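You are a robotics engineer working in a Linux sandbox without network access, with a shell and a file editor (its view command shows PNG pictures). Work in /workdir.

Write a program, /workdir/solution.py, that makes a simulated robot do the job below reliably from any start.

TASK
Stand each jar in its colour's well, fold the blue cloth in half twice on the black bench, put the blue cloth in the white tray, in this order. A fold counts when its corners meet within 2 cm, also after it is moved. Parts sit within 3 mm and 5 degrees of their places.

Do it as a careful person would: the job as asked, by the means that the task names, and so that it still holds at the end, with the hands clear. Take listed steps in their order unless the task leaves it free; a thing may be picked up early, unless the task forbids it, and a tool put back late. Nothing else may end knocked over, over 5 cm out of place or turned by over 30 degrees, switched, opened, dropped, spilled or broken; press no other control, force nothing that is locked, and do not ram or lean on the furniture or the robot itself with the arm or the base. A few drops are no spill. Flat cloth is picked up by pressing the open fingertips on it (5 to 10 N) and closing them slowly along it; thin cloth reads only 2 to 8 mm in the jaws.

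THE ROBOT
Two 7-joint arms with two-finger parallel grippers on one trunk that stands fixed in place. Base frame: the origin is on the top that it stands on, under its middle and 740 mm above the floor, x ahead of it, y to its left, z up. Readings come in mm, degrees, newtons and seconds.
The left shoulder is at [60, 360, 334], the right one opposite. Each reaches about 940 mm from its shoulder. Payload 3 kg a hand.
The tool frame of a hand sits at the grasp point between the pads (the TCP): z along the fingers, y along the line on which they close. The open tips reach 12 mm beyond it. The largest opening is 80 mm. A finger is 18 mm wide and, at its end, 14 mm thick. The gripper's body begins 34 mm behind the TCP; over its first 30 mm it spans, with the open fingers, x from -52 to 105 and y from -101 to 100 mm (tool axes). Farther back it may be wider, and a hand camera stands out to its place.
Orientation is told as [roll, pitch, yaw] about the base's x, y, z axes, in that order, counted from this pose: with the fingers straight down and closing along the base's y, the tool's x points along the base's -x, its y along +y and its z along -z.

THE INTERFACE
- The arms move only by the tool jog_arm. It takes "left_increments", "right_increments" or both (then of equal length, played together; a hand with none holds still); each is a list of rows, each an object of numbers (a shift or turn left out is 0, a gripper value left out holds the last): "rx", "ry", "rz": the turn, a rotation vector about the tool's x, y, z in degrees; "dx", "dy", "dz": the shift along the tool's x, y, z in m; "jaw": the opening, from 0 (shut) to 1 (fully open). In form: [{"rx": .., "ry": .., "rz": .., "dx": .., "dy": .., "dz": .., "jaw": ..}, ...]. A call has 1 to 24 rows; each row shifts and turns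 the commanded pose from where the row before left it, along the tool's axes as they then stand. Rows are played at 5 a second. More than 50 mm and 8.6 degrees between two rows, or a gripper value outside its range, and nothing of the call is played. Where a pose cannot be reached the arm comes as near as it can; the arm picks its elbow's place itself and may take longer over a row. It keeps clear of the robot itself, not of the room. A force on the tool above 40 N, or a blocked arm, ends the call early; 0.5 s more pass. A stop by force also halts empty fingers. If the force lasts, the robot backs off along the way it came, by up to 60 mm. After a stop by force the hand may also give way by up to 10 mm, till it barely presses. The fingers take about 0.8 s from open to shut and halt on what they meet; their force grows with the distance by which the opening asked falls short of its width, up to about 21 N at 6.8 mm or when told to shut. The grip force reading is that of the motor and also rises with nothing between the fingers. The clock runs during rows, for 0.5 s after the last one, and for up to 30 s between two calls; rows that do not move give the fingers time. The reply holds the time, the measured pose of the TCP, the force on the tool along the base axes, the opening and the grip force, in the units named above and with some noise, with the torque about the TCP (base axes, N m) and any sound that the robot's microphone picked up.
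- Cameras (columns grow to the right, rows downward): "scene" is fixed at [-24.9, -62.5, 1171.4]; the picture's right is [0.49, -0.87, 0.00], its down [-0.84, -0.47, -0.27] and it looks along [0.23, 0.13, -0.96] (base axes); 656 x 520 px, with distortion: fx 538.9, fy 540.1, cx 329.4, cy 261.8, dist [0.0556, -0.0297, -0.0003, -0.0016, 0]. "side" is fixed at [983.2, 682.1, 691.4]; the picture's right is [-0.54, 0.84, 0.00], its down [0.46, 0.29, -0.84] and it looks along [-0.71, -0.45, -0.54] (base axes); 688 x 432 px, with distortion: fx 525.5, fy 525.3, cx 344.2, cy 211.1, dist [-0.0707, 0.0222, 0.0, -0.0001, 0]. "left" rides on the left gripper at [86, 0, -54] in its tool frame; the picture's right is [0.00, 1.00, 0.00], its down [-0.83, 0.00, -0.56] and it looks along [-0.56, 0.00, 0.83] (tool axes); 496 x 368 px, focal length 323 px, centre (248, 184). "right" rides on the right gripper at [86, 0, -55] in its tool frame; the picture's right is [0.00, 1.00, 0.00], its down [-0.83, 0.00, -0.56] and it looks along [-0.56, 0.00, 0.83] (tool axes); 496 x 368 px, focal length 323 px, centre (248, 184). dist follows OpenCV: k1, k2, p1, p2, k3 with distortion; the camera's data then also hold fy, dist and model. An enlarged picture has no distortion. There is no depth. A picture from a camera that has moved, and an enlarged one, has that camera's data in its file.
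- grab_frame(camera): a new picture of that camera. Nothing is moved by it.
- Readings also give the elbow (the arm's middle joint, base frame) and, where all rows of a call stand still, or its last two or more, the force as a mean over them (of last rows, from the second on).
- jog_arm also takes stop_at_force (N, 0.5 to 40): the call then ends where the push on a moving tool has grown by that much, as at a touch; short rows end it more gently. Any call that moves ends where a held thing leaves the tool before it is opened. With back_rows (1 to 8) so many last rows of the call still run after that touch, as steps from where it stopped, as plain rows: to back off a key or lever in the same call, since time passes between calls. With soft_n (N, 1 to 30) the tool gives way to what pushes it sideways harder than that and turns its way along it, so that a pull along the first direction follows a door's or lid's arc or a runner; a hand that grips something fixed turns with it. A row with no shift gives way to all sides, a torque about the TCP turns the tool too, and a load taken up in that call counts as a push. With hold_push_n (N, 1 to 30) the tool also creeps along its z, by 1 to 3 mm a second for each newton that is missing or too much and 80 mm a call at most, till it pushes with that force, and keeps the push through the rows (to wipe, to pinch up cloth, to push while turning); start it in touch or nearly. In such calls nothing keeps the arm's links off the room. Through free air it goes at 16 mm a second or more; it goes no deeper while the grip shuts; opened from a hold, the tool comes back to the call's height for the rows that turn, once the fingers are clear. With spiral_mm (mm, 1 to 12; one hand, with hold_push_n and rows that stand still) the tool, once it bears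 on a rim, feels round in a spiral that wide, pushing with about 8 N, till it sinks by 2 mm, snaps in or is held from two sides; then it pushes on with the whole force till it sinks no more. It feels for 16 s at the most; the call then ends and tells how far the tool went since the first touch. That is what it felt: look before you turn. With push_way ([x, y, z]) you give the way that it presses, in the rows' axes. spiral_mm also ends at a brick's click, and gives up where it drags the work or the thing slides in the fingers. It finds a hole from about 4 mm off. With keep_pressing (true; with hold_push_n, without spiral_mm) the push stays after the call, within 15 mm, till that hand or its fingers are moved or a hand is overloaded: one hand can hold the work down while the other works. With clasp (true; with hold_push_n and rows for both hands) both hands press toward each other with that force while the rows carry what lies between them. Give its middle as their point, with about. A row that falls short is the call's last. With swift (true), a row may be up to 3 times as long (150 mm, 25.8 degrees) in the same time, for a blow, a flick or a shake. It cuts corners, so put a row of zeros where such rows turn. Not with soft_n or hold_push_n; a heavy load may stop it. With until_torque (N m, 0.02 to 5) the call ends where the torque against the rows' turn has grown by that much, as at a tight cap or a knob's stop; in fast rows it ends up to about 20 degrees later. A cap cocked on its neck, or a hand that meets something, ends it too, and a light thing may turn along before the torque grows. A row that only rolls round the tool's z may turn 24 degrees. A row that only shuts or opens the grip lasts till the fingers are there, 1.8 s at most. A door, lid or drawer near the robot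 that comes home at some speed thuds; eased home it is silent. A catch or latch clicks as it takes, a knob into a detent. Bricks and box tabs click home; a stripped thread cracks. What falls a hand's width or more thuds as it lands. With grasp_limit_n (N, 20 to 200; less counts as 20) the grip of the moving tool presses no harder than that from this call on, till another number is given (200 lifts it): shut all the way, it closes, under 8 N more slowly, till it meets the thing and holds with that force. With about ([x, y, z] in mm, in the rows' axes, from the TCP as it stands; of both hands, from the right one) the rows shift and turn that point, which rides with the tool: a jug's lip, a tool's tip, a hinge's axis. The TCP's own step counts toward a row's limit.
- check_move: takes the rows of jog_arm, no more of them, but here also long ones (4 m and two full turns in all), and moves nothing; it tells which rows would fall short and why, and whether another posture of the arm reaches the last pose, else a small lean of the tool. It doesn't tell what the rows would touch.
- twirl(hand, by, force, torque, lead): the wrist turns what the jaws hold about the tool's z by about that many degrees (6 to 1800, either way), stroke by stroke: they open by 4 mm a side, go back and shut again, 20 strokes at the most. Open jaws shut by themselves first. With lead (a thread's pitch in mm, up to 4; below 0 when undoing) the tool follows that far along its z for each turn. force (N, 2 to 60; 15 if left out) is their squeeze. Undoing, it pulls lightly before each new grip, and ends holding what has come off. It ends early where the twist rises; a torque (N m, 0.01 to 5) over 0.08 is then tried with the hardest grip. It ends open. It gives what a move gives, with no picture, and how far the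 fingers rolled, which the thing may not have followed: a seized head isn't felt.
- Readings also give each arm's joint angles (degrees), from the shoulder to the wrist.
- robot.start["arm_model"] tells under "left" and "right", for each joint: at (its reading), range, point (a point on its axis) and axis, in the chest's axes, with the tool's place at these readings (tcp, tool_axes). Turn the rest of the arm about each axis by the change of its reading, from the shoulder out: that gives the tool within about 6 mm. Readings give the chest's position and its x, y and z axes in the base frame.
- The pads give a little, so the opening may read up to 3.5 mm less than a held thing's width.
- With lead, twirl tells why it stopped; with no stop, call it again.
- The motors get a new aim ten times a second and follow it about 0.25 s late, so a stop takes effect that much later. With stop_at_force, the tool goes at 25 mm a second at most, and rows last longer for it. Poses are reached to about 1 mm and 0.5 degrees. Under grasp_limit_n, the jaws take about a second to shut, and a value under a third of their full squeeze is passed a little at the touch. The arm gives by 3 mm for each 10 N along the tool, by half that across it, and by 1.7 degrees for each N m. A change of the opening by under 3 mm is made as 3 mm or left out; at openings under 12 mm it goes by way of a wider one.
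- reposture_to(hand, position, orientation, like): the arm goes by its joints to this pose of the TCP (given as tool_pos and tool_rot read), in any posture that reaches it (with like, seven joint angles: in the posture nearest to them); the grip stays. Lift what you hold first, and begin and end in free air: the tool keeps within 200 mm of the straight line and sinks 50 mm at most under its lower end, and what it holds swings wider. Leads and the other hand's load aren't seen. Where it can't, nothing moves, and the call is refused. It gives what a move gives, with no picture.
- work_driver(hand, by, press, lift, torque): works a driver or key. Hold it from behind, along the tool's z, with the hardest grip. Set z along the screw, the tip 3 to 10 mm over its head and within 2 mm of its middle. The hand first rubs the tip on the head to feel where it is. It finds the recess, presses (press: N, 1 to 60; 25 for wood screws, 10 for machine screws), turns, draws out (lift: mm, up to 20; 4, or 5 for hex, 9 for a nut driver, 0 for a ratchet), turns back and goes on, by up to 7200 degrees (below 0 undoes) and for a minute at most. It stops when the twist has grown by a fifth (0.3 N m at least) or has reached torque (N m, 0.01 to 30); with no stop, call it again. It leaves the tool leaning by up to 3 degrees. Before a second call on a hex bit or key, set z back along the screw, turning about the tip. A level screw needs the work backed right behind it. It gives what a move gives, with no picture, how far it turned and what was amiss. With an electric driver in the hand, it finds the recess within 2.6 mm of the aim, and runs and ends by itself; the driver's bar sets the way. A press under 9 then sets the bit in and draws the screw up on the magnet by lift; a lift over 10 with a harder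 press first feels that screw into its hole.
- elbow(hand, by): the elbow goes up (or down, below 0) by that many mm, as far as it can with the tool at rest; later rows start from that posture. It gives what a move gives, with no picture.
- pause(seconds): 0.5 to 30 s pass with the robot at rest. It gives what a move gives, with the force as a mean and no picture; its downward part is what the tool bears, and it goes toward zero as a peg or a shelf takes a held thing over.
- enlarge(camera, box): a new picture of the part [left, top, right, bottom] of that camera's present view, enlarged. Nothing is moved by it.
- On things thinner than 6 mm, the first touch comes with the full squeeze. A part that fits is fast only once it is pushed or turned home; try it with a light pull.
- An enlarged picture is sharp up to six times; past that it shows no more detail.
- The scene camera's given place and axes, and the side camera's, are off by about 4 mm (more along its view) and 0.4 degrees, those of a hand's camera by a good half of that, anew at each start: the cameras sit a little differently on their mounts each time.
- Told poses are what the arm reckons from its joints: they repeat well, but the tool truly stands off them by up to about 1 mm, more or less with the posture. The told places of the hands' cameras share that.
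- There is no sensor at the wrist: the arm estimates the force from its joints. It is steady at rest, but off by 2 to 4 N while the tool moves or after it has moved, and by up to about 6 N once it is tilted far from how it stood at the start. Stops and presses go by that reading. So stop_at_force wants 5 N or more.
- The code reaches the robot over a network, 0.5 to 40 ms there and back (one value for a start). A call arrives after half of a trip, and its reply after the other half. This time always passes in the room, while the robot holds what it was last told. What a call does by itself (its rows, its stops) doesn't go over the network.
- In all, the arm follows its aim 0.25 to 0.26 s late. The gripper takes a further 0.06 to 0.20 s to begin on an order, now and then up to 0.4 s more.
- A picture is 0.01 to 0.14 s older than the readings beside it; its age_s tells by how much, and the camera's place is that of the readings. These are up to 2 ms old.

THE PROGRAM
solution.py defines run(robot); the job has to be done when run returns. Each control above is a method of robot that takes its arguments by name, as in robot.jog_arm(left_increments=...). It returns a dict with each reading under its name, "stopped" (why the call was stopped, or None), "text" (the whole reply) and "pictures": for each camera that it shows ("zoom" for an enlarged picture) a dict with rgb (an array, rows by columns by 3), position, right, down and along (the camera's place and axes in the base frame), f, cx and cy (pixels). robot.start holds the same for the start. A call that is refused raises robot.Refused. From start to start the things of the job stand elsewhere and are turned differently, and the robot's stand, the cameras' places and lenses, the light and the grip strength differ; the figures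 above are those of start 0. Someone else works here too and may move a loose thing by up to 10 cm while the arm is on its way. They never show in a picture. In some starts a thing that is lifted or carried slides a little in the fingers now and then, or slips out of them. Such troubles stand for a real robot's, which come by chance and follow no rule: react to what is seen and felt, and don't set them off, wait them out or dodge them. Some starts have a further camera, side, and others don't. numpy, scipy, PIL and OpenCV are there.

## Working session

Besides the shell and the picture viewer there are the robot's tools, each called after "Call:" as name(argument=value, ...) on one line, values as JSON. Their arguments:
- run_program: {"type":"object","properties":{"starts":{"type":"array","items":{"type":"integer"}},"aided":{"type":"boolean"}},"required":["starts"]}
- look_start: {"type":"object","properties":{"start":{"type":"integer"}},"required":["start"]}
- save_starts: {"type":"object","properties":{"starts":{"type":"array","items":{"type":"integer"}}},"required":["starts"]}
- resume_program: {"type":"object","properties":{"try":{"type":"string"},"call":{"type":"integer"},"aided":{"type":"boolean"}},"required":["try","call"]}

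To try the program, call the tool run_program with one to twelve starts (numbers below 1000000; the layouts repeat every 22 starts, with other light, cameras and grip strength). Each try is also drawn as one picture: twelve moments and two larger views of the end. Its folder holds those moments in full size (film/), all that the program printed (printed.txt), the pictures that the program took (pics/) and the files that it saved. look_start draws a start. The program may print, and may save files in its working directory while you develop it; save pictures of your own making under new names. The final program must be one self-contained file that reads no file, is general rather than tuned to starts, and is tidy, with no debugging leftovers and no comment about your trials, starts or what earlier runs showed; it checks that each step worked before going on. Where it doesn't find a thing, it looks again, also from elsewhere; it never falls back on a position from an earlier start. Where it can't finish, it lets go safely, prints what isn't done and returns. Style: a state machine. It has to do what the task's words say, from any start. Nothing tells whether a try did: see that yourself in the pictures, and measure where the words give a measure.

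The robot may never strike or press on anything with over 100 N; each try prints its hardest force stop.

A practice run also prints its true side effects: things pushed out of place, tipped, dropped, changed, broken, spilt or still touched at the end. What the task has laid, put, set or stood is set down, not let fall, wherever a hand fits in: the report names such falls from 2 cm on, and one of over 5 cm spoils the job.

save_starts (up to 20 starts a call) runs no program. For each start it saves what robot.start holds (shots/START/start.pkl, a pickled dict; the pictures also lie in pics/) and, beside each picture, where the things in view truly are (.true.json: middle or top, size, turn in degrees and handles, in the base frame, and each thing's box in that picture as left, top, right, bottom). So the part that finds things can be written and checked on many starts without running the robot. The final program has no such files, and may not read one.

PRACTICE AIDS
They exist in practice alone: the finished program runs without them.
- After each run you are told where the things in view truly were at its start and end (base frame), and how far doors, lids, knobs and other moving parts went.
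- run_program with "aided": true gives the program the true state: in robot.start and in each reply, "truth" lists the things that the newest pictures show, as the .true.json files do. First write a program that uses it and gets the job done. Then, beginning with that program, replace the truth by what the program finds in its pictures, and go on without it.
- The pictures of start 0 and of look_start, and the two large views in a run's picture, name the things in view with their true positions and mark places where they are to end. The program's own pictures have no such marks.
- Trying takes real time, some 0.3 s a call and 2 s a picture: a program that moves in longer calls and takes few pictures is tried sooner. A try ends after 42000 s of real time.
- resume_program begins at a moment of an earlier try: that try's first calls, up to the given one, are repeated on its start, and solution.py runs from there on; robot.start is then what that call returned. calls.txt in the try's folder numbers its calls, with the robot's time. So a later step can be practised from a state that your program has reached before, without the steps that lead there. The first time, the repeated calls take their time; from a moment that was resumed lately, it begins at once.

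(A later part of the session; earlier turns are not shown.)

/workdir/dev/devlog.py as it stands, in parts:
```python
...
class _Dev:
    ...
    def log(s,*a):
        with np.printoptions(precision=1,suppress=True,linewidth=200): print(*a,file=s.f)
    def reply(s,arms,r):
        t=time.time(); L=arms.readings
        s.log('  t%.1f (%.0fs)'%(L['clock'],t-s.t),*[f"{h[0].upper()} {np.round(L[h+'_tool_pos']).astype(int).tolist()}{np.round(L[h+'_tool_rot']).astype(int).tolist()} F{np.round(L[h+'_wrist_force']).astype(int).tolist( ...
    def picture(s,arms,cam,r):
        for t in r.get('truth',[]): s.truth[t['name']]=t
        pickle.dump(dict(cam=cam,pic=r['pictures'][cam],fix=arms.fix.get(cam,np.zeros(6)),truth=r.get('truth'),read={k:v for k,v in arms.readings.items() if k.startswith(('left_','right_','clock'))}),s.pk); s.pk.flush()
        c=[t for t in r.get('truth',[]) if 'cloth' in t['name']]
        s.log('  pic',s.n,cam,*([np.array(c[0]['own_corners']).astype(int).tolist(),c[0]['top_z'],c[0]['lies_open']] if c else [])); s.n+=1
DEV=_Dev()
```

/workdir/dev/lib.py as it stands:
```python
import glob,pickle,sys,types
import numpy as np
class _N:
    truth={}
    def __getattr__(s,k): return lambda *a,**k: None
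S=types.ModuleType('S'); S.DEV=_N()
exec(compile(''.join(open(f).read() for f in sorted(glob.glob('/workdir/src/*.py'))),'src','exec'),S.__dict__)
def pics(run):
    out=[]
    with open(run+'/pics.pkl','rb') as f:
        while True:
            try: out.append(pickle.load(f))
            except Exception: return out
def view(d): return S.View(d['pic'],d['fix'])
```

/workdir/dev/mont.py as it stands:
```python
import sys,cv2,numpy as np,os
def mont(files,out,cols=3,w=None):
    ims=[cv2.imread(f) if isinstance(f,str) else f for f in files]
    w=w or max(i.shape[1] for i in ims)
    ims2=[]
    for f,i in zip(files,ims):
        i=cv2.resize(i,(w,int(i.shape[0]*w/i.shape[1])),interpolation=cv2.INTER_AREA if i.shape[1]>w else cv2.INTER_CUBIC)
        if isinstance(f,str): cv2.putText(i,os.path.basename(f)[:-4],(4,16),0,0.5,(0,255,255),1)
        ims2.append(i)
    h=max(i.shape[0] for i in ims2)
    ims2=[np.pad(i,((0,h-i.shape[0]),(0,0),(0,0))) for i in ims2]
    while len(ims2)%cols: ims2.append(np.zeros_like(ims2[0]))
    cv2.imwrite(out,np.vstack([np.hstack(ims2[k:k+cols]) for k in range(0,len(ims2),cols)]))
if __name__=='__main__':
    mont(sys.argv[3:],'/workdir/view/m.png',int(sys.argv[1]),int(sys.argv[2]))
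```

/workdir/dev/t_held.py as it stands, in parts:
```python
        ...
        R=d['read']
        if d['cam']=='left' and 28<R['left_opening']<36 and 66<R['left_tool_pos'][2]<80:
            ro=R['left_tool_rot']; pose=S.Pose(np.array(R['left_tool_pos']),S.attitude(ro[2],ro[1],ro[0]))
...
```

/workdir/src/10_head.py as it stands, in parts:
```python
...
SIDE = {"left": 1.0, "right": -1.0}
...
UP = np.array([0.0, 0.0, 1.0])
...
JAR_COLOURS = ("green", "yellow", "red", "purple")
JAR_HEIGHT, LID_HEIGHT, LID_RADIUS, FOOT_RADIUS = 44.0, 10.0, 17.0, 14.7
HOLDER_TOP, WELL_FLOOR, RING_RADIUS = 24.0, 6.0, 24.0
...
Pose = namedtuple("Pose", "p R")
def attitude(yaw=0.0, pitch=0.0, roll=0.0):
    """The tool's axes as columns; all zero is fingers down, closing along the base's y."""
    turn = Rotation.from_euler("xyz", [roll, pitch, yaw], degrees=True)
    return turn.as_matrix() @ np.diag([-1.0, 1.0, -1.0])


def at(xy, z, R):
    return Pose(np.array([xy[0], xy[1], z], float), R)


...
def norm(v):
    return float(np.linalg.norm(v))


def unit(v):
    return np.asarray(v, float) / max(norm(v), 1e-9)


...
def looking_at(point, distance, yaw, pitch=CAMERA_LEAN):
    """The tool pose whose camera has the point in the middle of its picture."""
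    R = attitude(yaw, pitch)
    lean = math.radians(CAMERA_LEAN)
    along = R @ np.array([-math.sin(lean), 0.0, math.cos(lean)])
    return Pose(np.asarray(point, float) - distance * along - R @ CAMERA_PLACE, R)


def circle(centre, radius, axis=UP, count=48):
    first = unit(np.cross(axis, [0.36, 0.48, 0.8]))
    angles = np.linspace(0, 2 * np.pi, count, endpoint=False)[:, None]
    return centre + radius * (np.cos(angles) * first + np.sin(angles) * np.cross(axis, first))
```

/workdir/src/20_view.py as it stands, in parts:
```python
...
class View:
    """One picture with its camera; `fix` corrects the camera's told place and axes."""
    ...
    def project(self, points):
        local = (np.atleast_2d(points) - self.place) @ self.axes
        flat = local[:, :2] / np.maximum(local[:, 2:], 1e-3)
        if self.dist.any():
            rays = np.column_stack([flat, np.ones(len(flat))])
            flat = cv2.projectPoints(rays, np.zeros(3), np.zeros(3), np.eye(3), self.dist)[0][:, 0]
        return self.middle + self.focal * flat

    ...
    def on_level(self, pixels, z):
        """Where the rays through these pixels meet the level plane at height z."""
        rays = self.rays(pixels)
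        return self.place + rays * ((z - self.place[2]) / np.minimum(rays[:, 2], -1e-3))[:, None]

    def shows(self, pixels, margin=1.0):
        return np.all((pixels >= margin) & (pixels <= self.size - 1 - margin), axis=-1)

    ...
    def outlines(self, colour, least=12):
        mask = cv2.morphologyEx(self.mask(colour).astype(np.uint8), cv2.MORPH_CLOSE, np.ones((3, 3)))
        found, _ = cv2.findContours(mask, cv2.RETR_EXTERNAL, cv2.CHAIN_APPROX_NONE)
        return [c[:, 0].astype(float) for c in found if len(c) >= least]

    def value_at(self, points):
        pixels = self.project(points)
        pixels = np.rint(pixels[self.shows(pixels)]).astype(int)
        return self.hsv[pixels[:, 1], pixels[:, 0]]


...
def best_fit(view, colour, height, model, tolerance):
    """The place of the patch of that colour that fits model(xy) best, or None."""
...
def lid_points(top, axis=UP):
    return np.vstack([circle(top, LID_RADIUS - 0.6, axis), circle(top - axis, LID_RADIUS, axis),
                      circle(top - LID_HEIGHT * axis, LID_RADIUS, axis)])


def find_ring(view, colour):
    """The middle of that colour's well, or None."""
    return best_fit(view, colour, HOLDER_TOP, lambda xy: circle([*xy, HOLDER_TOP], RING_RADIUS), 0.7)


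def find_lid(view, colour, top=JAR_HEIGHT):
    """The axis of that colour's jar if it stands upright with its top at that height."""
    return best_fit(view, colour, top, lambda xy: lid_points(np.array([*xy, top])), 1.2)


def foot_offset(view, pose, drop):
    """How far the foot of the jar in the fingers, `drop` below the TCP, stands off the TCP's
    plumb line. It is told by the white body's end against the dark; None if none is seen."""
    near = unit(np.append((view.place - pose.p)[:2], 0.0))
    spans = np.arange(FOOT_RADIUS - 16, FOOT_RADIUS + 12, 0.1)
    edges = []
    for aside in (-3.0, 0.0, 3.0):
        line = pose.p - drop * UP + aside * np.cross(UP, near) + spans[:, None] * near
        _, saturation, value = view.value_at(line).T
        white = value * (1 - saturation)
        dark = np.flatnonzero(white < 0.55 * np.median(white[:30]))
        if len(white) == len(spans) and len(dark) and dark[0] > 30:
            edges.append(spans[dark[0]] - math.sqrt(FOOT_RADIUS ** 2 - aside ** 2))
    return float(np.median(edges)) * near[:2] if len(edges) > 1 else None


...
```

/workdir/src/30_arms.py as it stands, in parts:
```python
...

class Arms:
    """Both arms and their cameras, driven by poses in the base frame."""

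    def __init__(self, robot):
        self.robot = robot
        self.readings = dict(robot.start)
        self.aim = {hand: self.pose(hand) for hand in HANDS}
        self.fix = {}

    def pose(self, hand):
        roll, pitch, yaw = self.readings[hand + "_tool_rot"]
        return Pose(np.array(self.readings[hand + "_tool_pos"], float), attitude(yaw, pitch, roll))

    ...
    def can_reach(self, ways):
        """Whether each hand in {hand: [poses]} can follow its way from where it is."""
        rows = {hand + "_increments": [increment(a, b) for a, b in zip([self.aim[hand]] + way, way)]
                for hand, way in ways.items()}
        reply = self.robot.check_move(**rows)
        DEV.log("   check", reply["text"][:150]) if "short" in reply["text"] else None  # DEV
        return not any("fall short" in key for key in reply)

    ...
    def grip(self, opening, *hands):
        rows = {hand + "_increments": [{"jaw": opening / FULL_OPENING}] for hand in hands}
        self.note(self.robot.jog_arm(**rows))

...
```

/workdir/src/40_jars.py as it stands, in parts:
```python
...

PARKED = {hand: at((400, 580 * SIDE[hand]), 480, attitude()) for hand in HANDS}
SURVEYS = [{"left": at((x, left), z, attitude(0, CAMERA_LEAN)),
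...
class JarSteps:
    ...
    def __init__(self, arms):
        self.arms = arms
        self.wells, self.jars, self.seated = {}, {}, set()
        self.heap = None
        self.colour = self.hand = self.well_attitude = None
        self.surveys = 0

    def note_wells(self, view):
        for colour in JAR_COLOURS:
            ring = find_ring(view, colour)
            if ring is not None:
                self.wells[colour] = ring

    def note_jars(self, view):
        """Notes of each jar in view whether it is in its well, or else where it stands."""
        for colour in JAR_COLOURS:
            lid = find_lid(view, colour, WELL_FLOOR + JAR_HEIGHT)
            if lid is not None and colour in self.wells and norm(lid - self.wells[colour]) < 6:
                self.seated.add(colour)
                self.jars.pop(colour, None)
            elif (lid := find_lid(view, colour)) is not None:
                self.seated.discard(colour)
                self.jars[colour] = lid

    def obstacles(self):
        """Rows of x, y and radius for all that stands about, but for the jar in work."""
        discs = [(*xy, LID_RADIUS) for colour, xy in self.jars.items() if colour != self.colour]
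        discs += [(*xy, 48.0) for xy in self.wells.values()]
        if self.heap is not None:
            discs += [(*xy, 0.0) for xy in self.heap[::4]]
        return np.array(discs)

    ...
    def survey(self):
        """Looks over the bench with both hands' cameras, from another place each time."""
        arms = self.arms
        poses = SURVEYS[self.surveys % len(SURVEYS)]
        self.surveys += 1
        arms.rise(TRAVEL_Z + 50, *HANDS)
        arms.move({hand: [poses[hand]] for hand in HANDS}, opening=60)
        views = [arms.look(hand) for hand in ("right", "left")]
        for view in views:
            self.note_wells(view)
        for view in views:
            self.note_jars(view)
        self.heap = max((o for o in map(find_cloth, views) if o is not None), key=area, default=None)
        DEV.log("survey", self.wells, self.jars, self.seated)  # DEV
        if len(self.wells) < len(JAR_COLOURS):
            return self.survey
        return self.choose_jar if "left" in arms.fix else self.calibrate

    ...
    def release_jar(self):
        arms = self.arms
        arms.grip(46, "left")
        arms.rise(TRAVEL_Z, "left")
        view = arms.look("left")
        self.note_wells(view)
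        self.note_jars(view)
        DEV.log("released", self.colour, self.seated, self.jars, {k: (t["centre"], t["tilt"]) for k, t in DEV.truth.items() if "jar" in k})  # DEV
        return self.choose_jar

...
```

```bash
cd /workdir; python3 - <<'E'
import pickle,numpy as np
s=pickle.load(open('shots/0/start.pkl','rb'))
m=s['arm_model']['left']
for k in m: print(k,m[k])
for k in range(22):
    s=pickle.load(open(f'shots/{k}/start.pkl','rb')); print(k,np.round(s['left_tool_pos']),np.round(s['right_tool_pos']),s['chest position'],end=' | ' if k%2==0 else '\n')
E
```

```text
at [-11.12, -10.91, 2.04, 139.81, 0.47, 51.06, -9.47]
range [[-164.0, 164.0], [-99.0, 99.0], [-164.0, 164.0], [6.0, 174.0], [-164.0, 164.0], [-33.0, 179.0], [-209.0, 119.0]]
point [[60.0, 360.0, 0.0], [60.0, 360.0, 0.0], [1.3, 348.5, 310.3], [81.3, 361.2, 325.9], [427.3, 417.9, 149.0], [427.3, 417.9, 149.0], [514.2, 432.4, 42.0]]
axis [[0.0, 0.0, -1.0], [-0.1928, 0.9812, 0.0], [0.1857, 0.0365, -0.9819], [-0.1584, 0.9873, 0.0067], [-0.7677, -0.1275, 0.628], [-0.1635, 0.9865, 0.0004], [-0.0006, -0.0005, 1.0]]
slides [False, False, False, False, False, False, False]
tcp [514.3, 432.4, -58.0]
tool_axes [[-1.0, 0.001, -0.0006], [0.001, 1.0, 0.0005], [0.0006, 0.0005, -1.0]]
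0 [514. 432. 276.] [528. -68. 298.] [-0.0, -0.1, 334.0] | 1 [585. 370. 342.] [ 589. -124.  244.] [0.1, -0.1, 333.9]
2 [510. 170. 338.] [ 458. -255.  338.] [-0.0, 0.1, 334.1] | 3 [457. 309. 317.] [ 636. -152.  279.] [0.1, -0.1, 334.0]
4 [619. 302. 338.] [ 629. -116.  294.] [-0.0, 0.1, 334.1] | 5 [586. 341. 308.] [ 594. -108.  256.] [0.0, -0.1, 334.1]
6 [519. 435. 271.] [531. -30. 265.] [0.2, -0.1, 334.0] | 7 [485. 461. 299.] [514. -34. 280.] [-0.1, 0.0, 334.0]
8 [473. 469. 351.] [556. -70. 324.] [-0.0, -0.0, 334.0] | 9 [551. 342. 300.] [525. -59. 326.] [0.1, 0.0, 334.1]
10 [397. 403. 269.] [518.  14. 297.] [0.1, 0.1, 334.0] | 11 [491. 387. 343.] [614. -74. 320.] [0.2, -0.2, 334.0]
12 [556. 239. 248.] [ 613. -143.  314.] [0.1, 0.2, 334.0] | 13 [470. 275. 347.] [ 595. -210.  315.] [-0.0, 0.0, 333.9]
14 [467. 346. 348.] [556. -60. 310.] [-0.1, -0.0, 334.0] | 15 [533. 250. 287.] [ 515. -232.  348.] [-0.0, -0.2, 334.0]
16 [473. 391. 297.] [637. -32. 344.] [0.0, -0.0, 333.9] | 17 [514. 432. 289.] [600.  -1. 333.] [-0.0, -0.1, 334.1]
18 [547. 363. 266.] [586. -15. 287.] [-0.1, -0.1, 334.1] | 19 [551. 362. 304.] [603. -66. 282.] [0.0, -0.1, 334.0]
20 [499. 449. 334.] [554. -78. 344.] [-0.1, -0.1, 333.8] | 21 [540. 331. 311.] [ 592. -132.  312.] [0.1, 0.1, 334.0]
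```

```bash
cd /workdir; python3 - <<'E'
s=open('src/20_view.py').read()
s=s.replace('''def foot_offset''','''def find_seated_jar(view, colour):
    """The middle of that colour's well if that colour's lid stands over it, else None."""
    def lid(xy):
        return lid_points(np.array([*xy, WELL_FLOOR + JAR_HEIGHT]))

    xy = best_fit(view, colour, HOLDER_TOP,
                  lambda xy: np.vstack([lid(xy), circle([*xy, HOLDER_TOP], RING_RADIUS)]), 1.2)
    if xy is None:
        return None
    hole = view.value_at(np.vstack([circle([*xy, HOLDER_TOP], r) for r in (6, 12)]))[:, 2]
    ring = view.value_at(circle([*xy, HOLDER_TOP], RING_RADIUS - 2.5))[:, 2]
    return xy if len(hole) and np.percentile(hole, 25) > 0.5 * np.median(ring) else None


def foot_offset''')
open('src/20_view.py','w').write(s)
s=open('src/40_jars.py').read()
a=s.index('    def note_wells'); b=s.index('    def obstacles')
s=s[:a]+'''    def note_wells(self, view):
        for colour in set(JAR_COLOURS) - self.seated:
            ring = find_ring(view, colour)
            if ring is not None:
                self.wells[colour] = ring

    def note_jars(self, view):
        """Notes of each jar in view whether it is in its well, or else where it stands."""
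        for colour in JAR_COLOURS:
            well = find_seated_jar(view, colour)
            if well is not None and colour in self.put:
                self.wells[colour] = well
                self.seated.add(colour)
                self.jars.pop(colour, None)
            elif (lid := find_lid(view, colour)) is not None:
                self.seated.discard(colour)
                self.jars[colour] = lid

'''+s[b:]
s=s.replace('''        self.wells, self.jars, self.seated = {}, {}, set()
''','''        self.wells, self.jars = {}, {}
        self.put, self.seated = set(), set()
''').replace('''        arms.grip(46, "left")
''','''        arms.grip(46, "left")
        self.put.add(self.colour)
''').replace('at((400, 580 * SIDE[hand]), 480, attitude())','at((490, 600 * SIDE[hand]), 400, attitude())')
s=s.replace('DEV.log("survey", self.wells, self.jars, self.seated)','DEV.log("survey", list(self.wells), list(self.jars), self.seated)')
open('src/40_jars.py','w').write(s)
s=open('src/30_arms.py').read()
s=s.replace('''class Arms:''','''def wrist_room(hand, pose):
    """How far the wrist is outside the zone about the arm's foot in which the arm would fold
    up and swing its elbow back towards the wall."""
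    fingers = pose.R[:, 2]
    flange = pose.p - 207 * fingers - [60, 360 * SIDE[hand], 0]
    out = unit(flange * [1, 1, 0])
    wrist = flange - 88 * unit(out - (out @ fingers) * fingers)
    return wrist @ out - np.interp(wrist[2], (230, 334, 450, 560), (185, 215, 230, 265))


def eased(hand, pose):
    """The pose, with the fingers leant towards the arm's foot as far as the wrist needs."""
    axis = np.cross(UP, unit((pose.p - [60, 360 * SIDE[hand], 0]) * [1, 1, 0]))
    for lean in range(0, 61, 3):
        leant = Pose(pose.p, Rotation.from_rotvec(lean * axis, degrees=True).as_matrix() @ pose.R)
        if wrist_room(hand, leant) >= 0:
            break
    return leant


class Arms:''')
s=s.replace('''from where it is."""
''','''from where it is."""
        if any(wrist_room(hand, pose) < -5 for hand, way in ways.items() for pose in way):
            return False
''')
open('src/30_arms.py','w').write(s)
s=open('dev/devlog.py').read()
s=s.replace("        t=time.time(); L=arms.readings\n","""        t=time.time(); L=arms.readings
        for h in ('left','right'):
            q=np.radians(L[h+'_joint angles']); x=60+316*np.sin(q[1])*np.cos(q[0])
            if x<-120 or q[3]>np.radians(172): s.log('WARN posture',h,round(x),L[h+'_joint angles'],L[h+'_tool_pos'])
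""")
s=s.replace("        s.log('  pic',s.n,cam,*(","        new=c and c[0]['own_corners']!=getattr(s,'oc',0); s.oc=c[0]['own_corners'] if c else 0\n        s.log('  pic',s.n,cam,*(").replace("c[0]['lies_open']] if c else","c[0]['lies_open']] if new else")
open('dev/devlog.py','w').write(s)
E
cd dev; python3 - <<'E'
from lib import *
for r in sorted(glob.glob('/workdir/runs/008_*')):
    bad=0;n=0;fp=0
    for d in pics(r)[::2]:
        v=view(d)
        for name,c in dict(rough='purple',coarse='red',medium='yellow',fine='green').items():
            t=[t for t in d['truth'] if t['name'].startswith(name)]
            f=S.find_seated_jar(v,c)
            seated=bool(t) and t[0]['centre'][2]==28
            if seated and v.shows(v.project(t[0]['centre']),30)[0]:
                n+=1
                if f is None or S.norm(f-t[0]['centre'][:2])>(8 if d['cam']=='right' else 2.5): bad+=1; print(r[-4:],d['cam'],np.round(d['read'][d['cam']+'_tool_pos']),c,f)
            elif not seated and t and f is not None: fp+=1; print('FP',r[-4:],d['cam'],np.round(d['read'][d['cam']+'_tool_pos']),c,f.round(),t[0]['centre'])
    print(r,n,bad,fp)
E
```

```text
art0 left [ 196. -152.   75.] purple None
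art0 left [195. -89.  75.] red None
/workdir/runs/008_start0 37 2 0
rt13 left [196. -30. 130.] purple None
rt13 left [ 197. -286.   38.] purple None
rt13 left [ 194. -149.   76.] purple None
/workdir/runs/008_start13 38 3 0
rt18 left [195. -29.  74.] yellow None
rt18 left [ 278. -219.   86.] red None
/workdir/runs/008_start18 36 2 0
art3 left [195. -28.  75.] yellow None
art3 left [196. -30. 130.] purple None
art3 left [196. -30. 130.] red None
art3 left [196. -30. 130.] yellow None
art3 left [398. 261. 439.] green [193.22382953 -34.92963708]
art3 left [399. 261. 440.] green [193.13070012 -34.98228259]
art3 left [400. 261. 441.] green [193.2083259  -34.85858668]
art3 left [399. 262. 440.] green [193.43574476 -35.10288263]
art3 left [423.  50. 387.] purple [ 192.75262776 -214.41492482]
art3 left [423.  50. 387.] red [ 192.97343729 -152.85646707]
art3 left [423.  50. 387.] yellow [192.99677597 -92.04940976]
art3 left [423.  50. 387.] green [192.70102241 -31.64915438]
art3 left [422.  48. 387.] purple [ 191.94262526 -214.35924676]
art3 left [422.  48. 387.] red [ 192.31977437 -153.11026873]
art3 left [422.  48. 387.] yellow [192.4340152  -92.29358192]
art3 left [422.  48. 387.] green [192.40257581 -31.86305621]
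art3 left [421. -29. 388.] purple [ 192.62858181 -212.55464405]
art3 left [421. -29. 388.] red [ 193.0035747  -151.47187596]
art3 left [421. -29. 388.] yellow [192.94470274 -90.84511081]
art3 left [421. -29. 388.] green [192.85272085 -29.95851536]
/workdir/runs/008_start3 25 20 0
/workdir/runs/008_start4 23 0 0
```

```bash
cd /workdir/dev; python3 - <<'E'
from lib import *
from mont import mont
import cv2
ims=[]
for s in (3,13):
  P=[d for d in pics('/workdir/runs/008_start%d'%s) if d['cam']=='left' and abs(d['read']['left_tool_pos'][2]-130)<2]
  for d in P[-2:]:
    v=view(d); im=cv2.cvtColor(d['pic']['rgb'],cv2.COLOR_RGB2BGR).copy()
    for c in S.JAR_COLOURS:
        for o in v.outlines(c): cv2.polylines(im,[o.astype(int)],True,(255,255,255))
    ims.append(im); print({k:d['pic'][k] for k in d['pic'] if k in('f','fy','cx','cy','dist')},d['fix'].round(2))
mont(ims,'/workdir/view/m.png',2,700)
E
```

```text
{'f': 322.6, 'cx': 248.0, 'cy': 184.0} [ 0.67 -1.05  1.48 -0.01  0.06  0.01]
{'f': 322.6, 'cx': 248.0, 'cy': 184.0} [ 0.67 -1.05  1.48 -0.01  0.06  0.01]
{'f': 322.6, 'cx': 248.0, 'cy': 184.0} [-1.91 -0.72 -0.01  0.03 -0.05 -0.  ]
{'f': 322.6, 'cx': 248.0, 'cy': 184.0} [-1.91 -0.72 -0.01  0.03 -0.05 -0.  ]
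```

View /workdir/view/m.png

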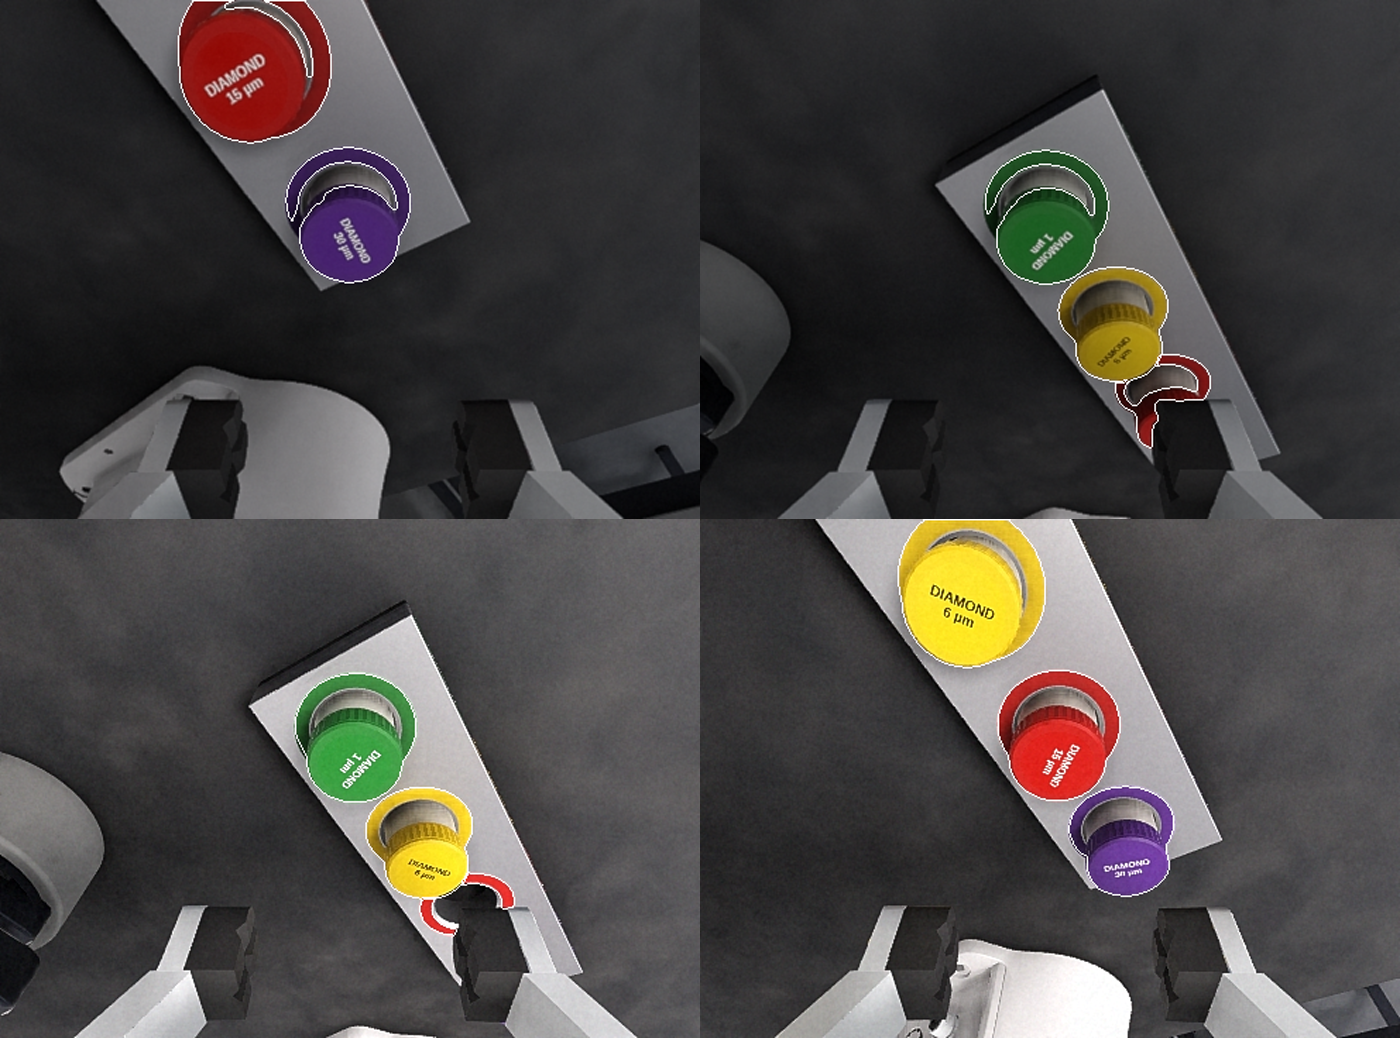

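```bash
cd /workdir/dev; python3 - <<'E'
from lib import *
from scipy.optimize import least_squares
for r in sorted(glob.glob('/workdir/runs/008_*')):
    obs=[];P=pics(r)
    for d in P:
        if d['cam']!='left': continue
        v=view(d); H=[t for t in d['truth'] if 'holder' in t['name']]
        if not H: continue
        for name,c in dict(rough='purple',coarse='red',medium='yellow',fine='green').items():
            t=[t for t in d['truth'] if t['name'].startswith(name)]
            seated=bool(t) and t[0]['centre'][2]==28
            f=S.find_seated_jar(v,c) if seated else S.find_ring(v,c)
            w=np.array(H[0]['centre'][:2])+[-4.3,90-60*S.JAR_COLOURS.index(c)]
            if f is not None and S.norm(f-w)<7 and v.shows(v.project([*f,24]),35)[0] and not 28<d['read']['left_opening']<36: obs.append((d,v.project([*f,24]),w,f-w,seated))
    def res(q,k=1):
        out=[]
        for d,px,w,_,_ in obs:
            pic=dict(d['pic']); pic['f']*=1+q[6]/100*k
            out+=list(S.View(pic,q[:6]).on_level(px,24)[0,:2]-w)
        return np.array(out)
    for k in (0,1):
        f=least_squares(lambda q:np.r_[res(q,k),q*0.01],np.zeros(7),loss='soft_l1'); print(r[-7:],len(obs),f.x.round(2),np.abs(f.fun).mean().round(2),end='  ')
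    print(P[-1]['fix'].round(2), np.abs([o[3] for o in obs]).mean().round(2))
E
```

```text
_start0 21 [-0.79 -1.71  2.46 -0.49  0.4  -0.17  0.  ] 0.27  _start0 21 [-0.72 -1.54 -1.94 -0.46  0.39 -0.17  2.2 ] 0.25  [ 0.03  0.92  0.15  0.01  0.08 -0.01] 0.73
start13 28 [-0.75 -0.31 -0.65  0.1  -0.25 -0.3   0.  ] 0.15  start13 28 [-0.84 -0.47 -0.13  0.06 -0.23 -0.3  -0.24] 0.15  [-1.91 -0.72 -0.01  0.03 -0.05 -0.  ] 0.83
start18 28 [ 0.21  0.82  1.29  0.24 -0.31  0.18  0.  ] 0.25  start18 28 [ 0.27  0.93  0.97  0.26 -0.32  0.18  0.16] 0.25  [-0.29 -0.28  0.06  0.04 -0.07 -0.  ] 0.68
_start3 26 [ 1.39 -1.67  5.52 -0.22 -0.   -0.02  0.  ] 0.32  _start3 26 [ 1.34 -1.78  5.88 -0.25  0.01 -0.02 -0.17] 0.32  [ 0.67 -1.05  1.48 -0.01  0.06  0.01] 1.24
_start4 23 [-1.14  0.05  1.77  0.33 -0.08 -0.09  0.  ] 0.13  _start4 23 [-1.15  0.03  2.02  0.33 -0.08 -0.09 -0.12] 0.13  [-1.04 -1.02  0.15  0.09 -0.03 -0.01] 0.86
```

```bash
cd /workdir/dev; python3 - <<'E'
from lib import *
rng=np.random.default_rng(0)
def pic(pose):
    c,s=np.cos(np.radians(34)),np.sin(np.radians(34))
    return dict(rgb=np.zeros((368,496,3),np.uint8),f=322.6,cx=248,cy=184,position=pose.p+pose.R@S.CAMERA_PLACE,right=pose.R@[0,1,0],down=pose.R@[-c,0,-s],along=pose.R@[-s,0,c])
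W=np.array([[196,-30-60*k,24.] for k in range(4)]); mid=W.mean(0)
def jac(p,pts):
    px=S.View(p).project(pts); return np.stack([(S.View(p,e*1e-3).on_level(px,pts[0,2])[:,:2]-pts[:,:2]).ravel()/1e-3 for e in np.eye(6)],1)
prior=np.array([1.5,1.5,3,.3,.3,.3])
tests={'top':jac(pic(S.looking_at([350,150,0],420,0)),np.array([[350,150,0.],[350,300,0],[200,150,0]])),'near':jac(pic(S.at((300,0),85,S.attitude(-90))),np.array([[300,0,44.]]))}
def ev(views):
    H=np.zeros((14,14)); H[:6,:6]=np.diag(1/prior**2)
    for yaw,pitch,d in views:
        p=pic(S.looking_at(mid,d,yaw,pitch)); ok=S.View(p).shows(S.View(p).project(W),30).repeat(2)
        J=np.hstack([jac(p,W),-np.eye(8)])[ok]; n=ok.sum()
        C=(0.1+d/2500)**2*np.eye(n)+0.25**2*np.kron(np.ones((n//2,n//2)),np.eye(2))
        H+=J.T@np.linalg.solve(C,J)
    P=np.linalg.inv(H)[:6,:6]
    return np.sqrt(np.diag(P)).round(2),{k:np.sqrt(np.diag(J@P@J.T)).round(1) for k,J in tests.items()}
print(ev([]))
for V in ([(-30,34,260),(-80,30,200),(-130,15,200)],[(-10,34,450),(-30,34,170),(-130,15,170),(-150,34,400)],[(0,34,450),(-30,10,170),(-130,15,170),(-170,25,400)],[(0,34,450),(-30,0,200),(-130,0,200),(-170,34,400)],[(0,34,450),(-20,34,170),(-130,0,170),(-130,34,400),(-70,-10,300)]): print(V,ev(V))
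E
```

```text
Traceback (most recent call last):
  File "<stdin>", line 20, in <module>
  File "<stdin>", line 18, in ev
numpy.linalg.LinAlgError: Singular matrix
```

```bash
cd /workdir/dev; cat > t_cal2.py <<'E'
from lib import *
def pic(pose):
    c,s=np.cos(np.radians(34)),np.sin(np.radians(34))
    return dict(rgb=np.zeros((368,496,3),np.uint8),f=322.6,cx=248,cy=184,position=pose.p+pose.R@S.CAMERA_PLACE,right=pose.R@[0,1,0],down=pose.R@[-c,0,-s],along=pose.R@[-s,0,c])
W=np.array([[196,-30-60*k,24.] for k in range(4)]); mid=W.mean(0)
def jac(p,pts):
    px=S.View(p).project(pts); return np.stack([(S.View(p,e*1e-3).on_level(px,pts[0,2])[:,:2]-pts[:,:2]).ravel()/1e-3 for e in np.eye(6)],1)
prior=np.array([1.5,1.5,3,.3,.3,.3])
tests={'top':jac(pic(S.looking_at([350,150,0],420,0)),np.array([[350,150,0.],[350,300,0],[200,150,0]])),'near':jac(pic(S.at((300,0),85,S.attitude(-90))),np.array([[300,0,44.]]))}
def ev(views):
    H=np.eye(14)*1e-6; H[:6,:6]=np.diag(1/prior**2)
    for yaw,pitch,d in views:
        p=pic(S.looking_at(mid,d,yaw,pitch)); ok=S.View(p).shows(S.View(p).project(W),30).repeat(2)
        J=np.hstack([jac(p,W),-np.eye(8)])[ok]; n=ok.sum()
        C=(0.1+d/2500)**2*np.eye(n)+0.25**2*np.kron(np.ones((n//2,n//2)),np.eye(2))
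        H+=J.T@np.linalg.solve(C,J)
    P=np.linalg.inv(H)[:6,:6]
    return np.sqrt(np.diag(P)).round(2).tolist(),{k:np.sqrt(np.diag(J@P@J.T)).round(1).tolist() for k,J in tests.items()}
print(ev([]))
for V in ([(-30,34,260),(-80,30,200),(-130,15,200)],[(-10,34,450),(-30,34,170),(-130,15,170),(-150,34,400)],[(0,34,450),(-30,10,170),(-130,15,170),(-170,25,400)],[(0,34,450),(-30,0,200),(-130,0,200),(-170,34,400)],[(0,34,450),(-20,34,170),(-130,0,170),(-130,34,400),(-70,-10,300)]): print(V,ev(V), [round(S.wrist_room('left',S.looking_at(mid,d,y,p))) for y,p,d in V])
E
python3 t_cal2.py
```

```text
([1.5, 1.5, 3.0, 0.3, 0.3, 0.3], {'top': [2.7, 2.7, 2.8, 3.1, 3.1, 2.8], 'near': [1.6, 2.3]})
[(-30, 34, 260), (-80, 30, 200), (-130, 15, 200)] ([0.73, 0.79, 1.42, 0.19, 0.17, 0.29], {'top': [0.7, 0.6, 1.0, 0.9, 1.1, 0.9], 'near': [0.4, 0.6]}) [319, 341, 229]
[(-10, 34, 450), (-30, 34, 170), (-130, 15, 170), (-150, 34, 400)] ([0.36, 0.34, 0.47, 0.06, 0.06, 0.29], {'top': [0.2, 0.2, 0.8, 0.3, 0.3, 0.8], 'near': [0.3, 0.3]}) [237, 335, 241, 220]
[(0, 34, 450), (-30, 10, 170), (-130, 15, 170), (-170, 25, 400)] ([0.36, 0.33, 0.48, 0.06, 0.06, 0.24], {'top': [0.2, 0.2, 0.7, 0.3, 0.3, 0.6], 'near': [0.3, 0.3]}) [213, 230, 241, 156]
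[(0, 34, 450), (-30, 0, 200), (-130, 0, 200), (-170, 34, 400)] ([0.39, 0.34, 0.65, 0.06, 0.06, 0.19], {'top': [0.2, 0.2, 0.5, 0.3, 0.3, 0.5], 'near': [0.3, 0.3]}) [213, 177, 181, 171]
[(0, 34, 450), (-20, 34, 170), (-130, 0, 170), (-130, 34, 400), (-70, -10, 300)] ([0.34, 0.29, 0.47, 0.05, 0.06, 0.2], {'top': [0.2, 0.2, 0.6, 0.3, 0.3, 0.5], 'near': [0.2, 0.3]}) [213, 317, 195, 264, 40]
```

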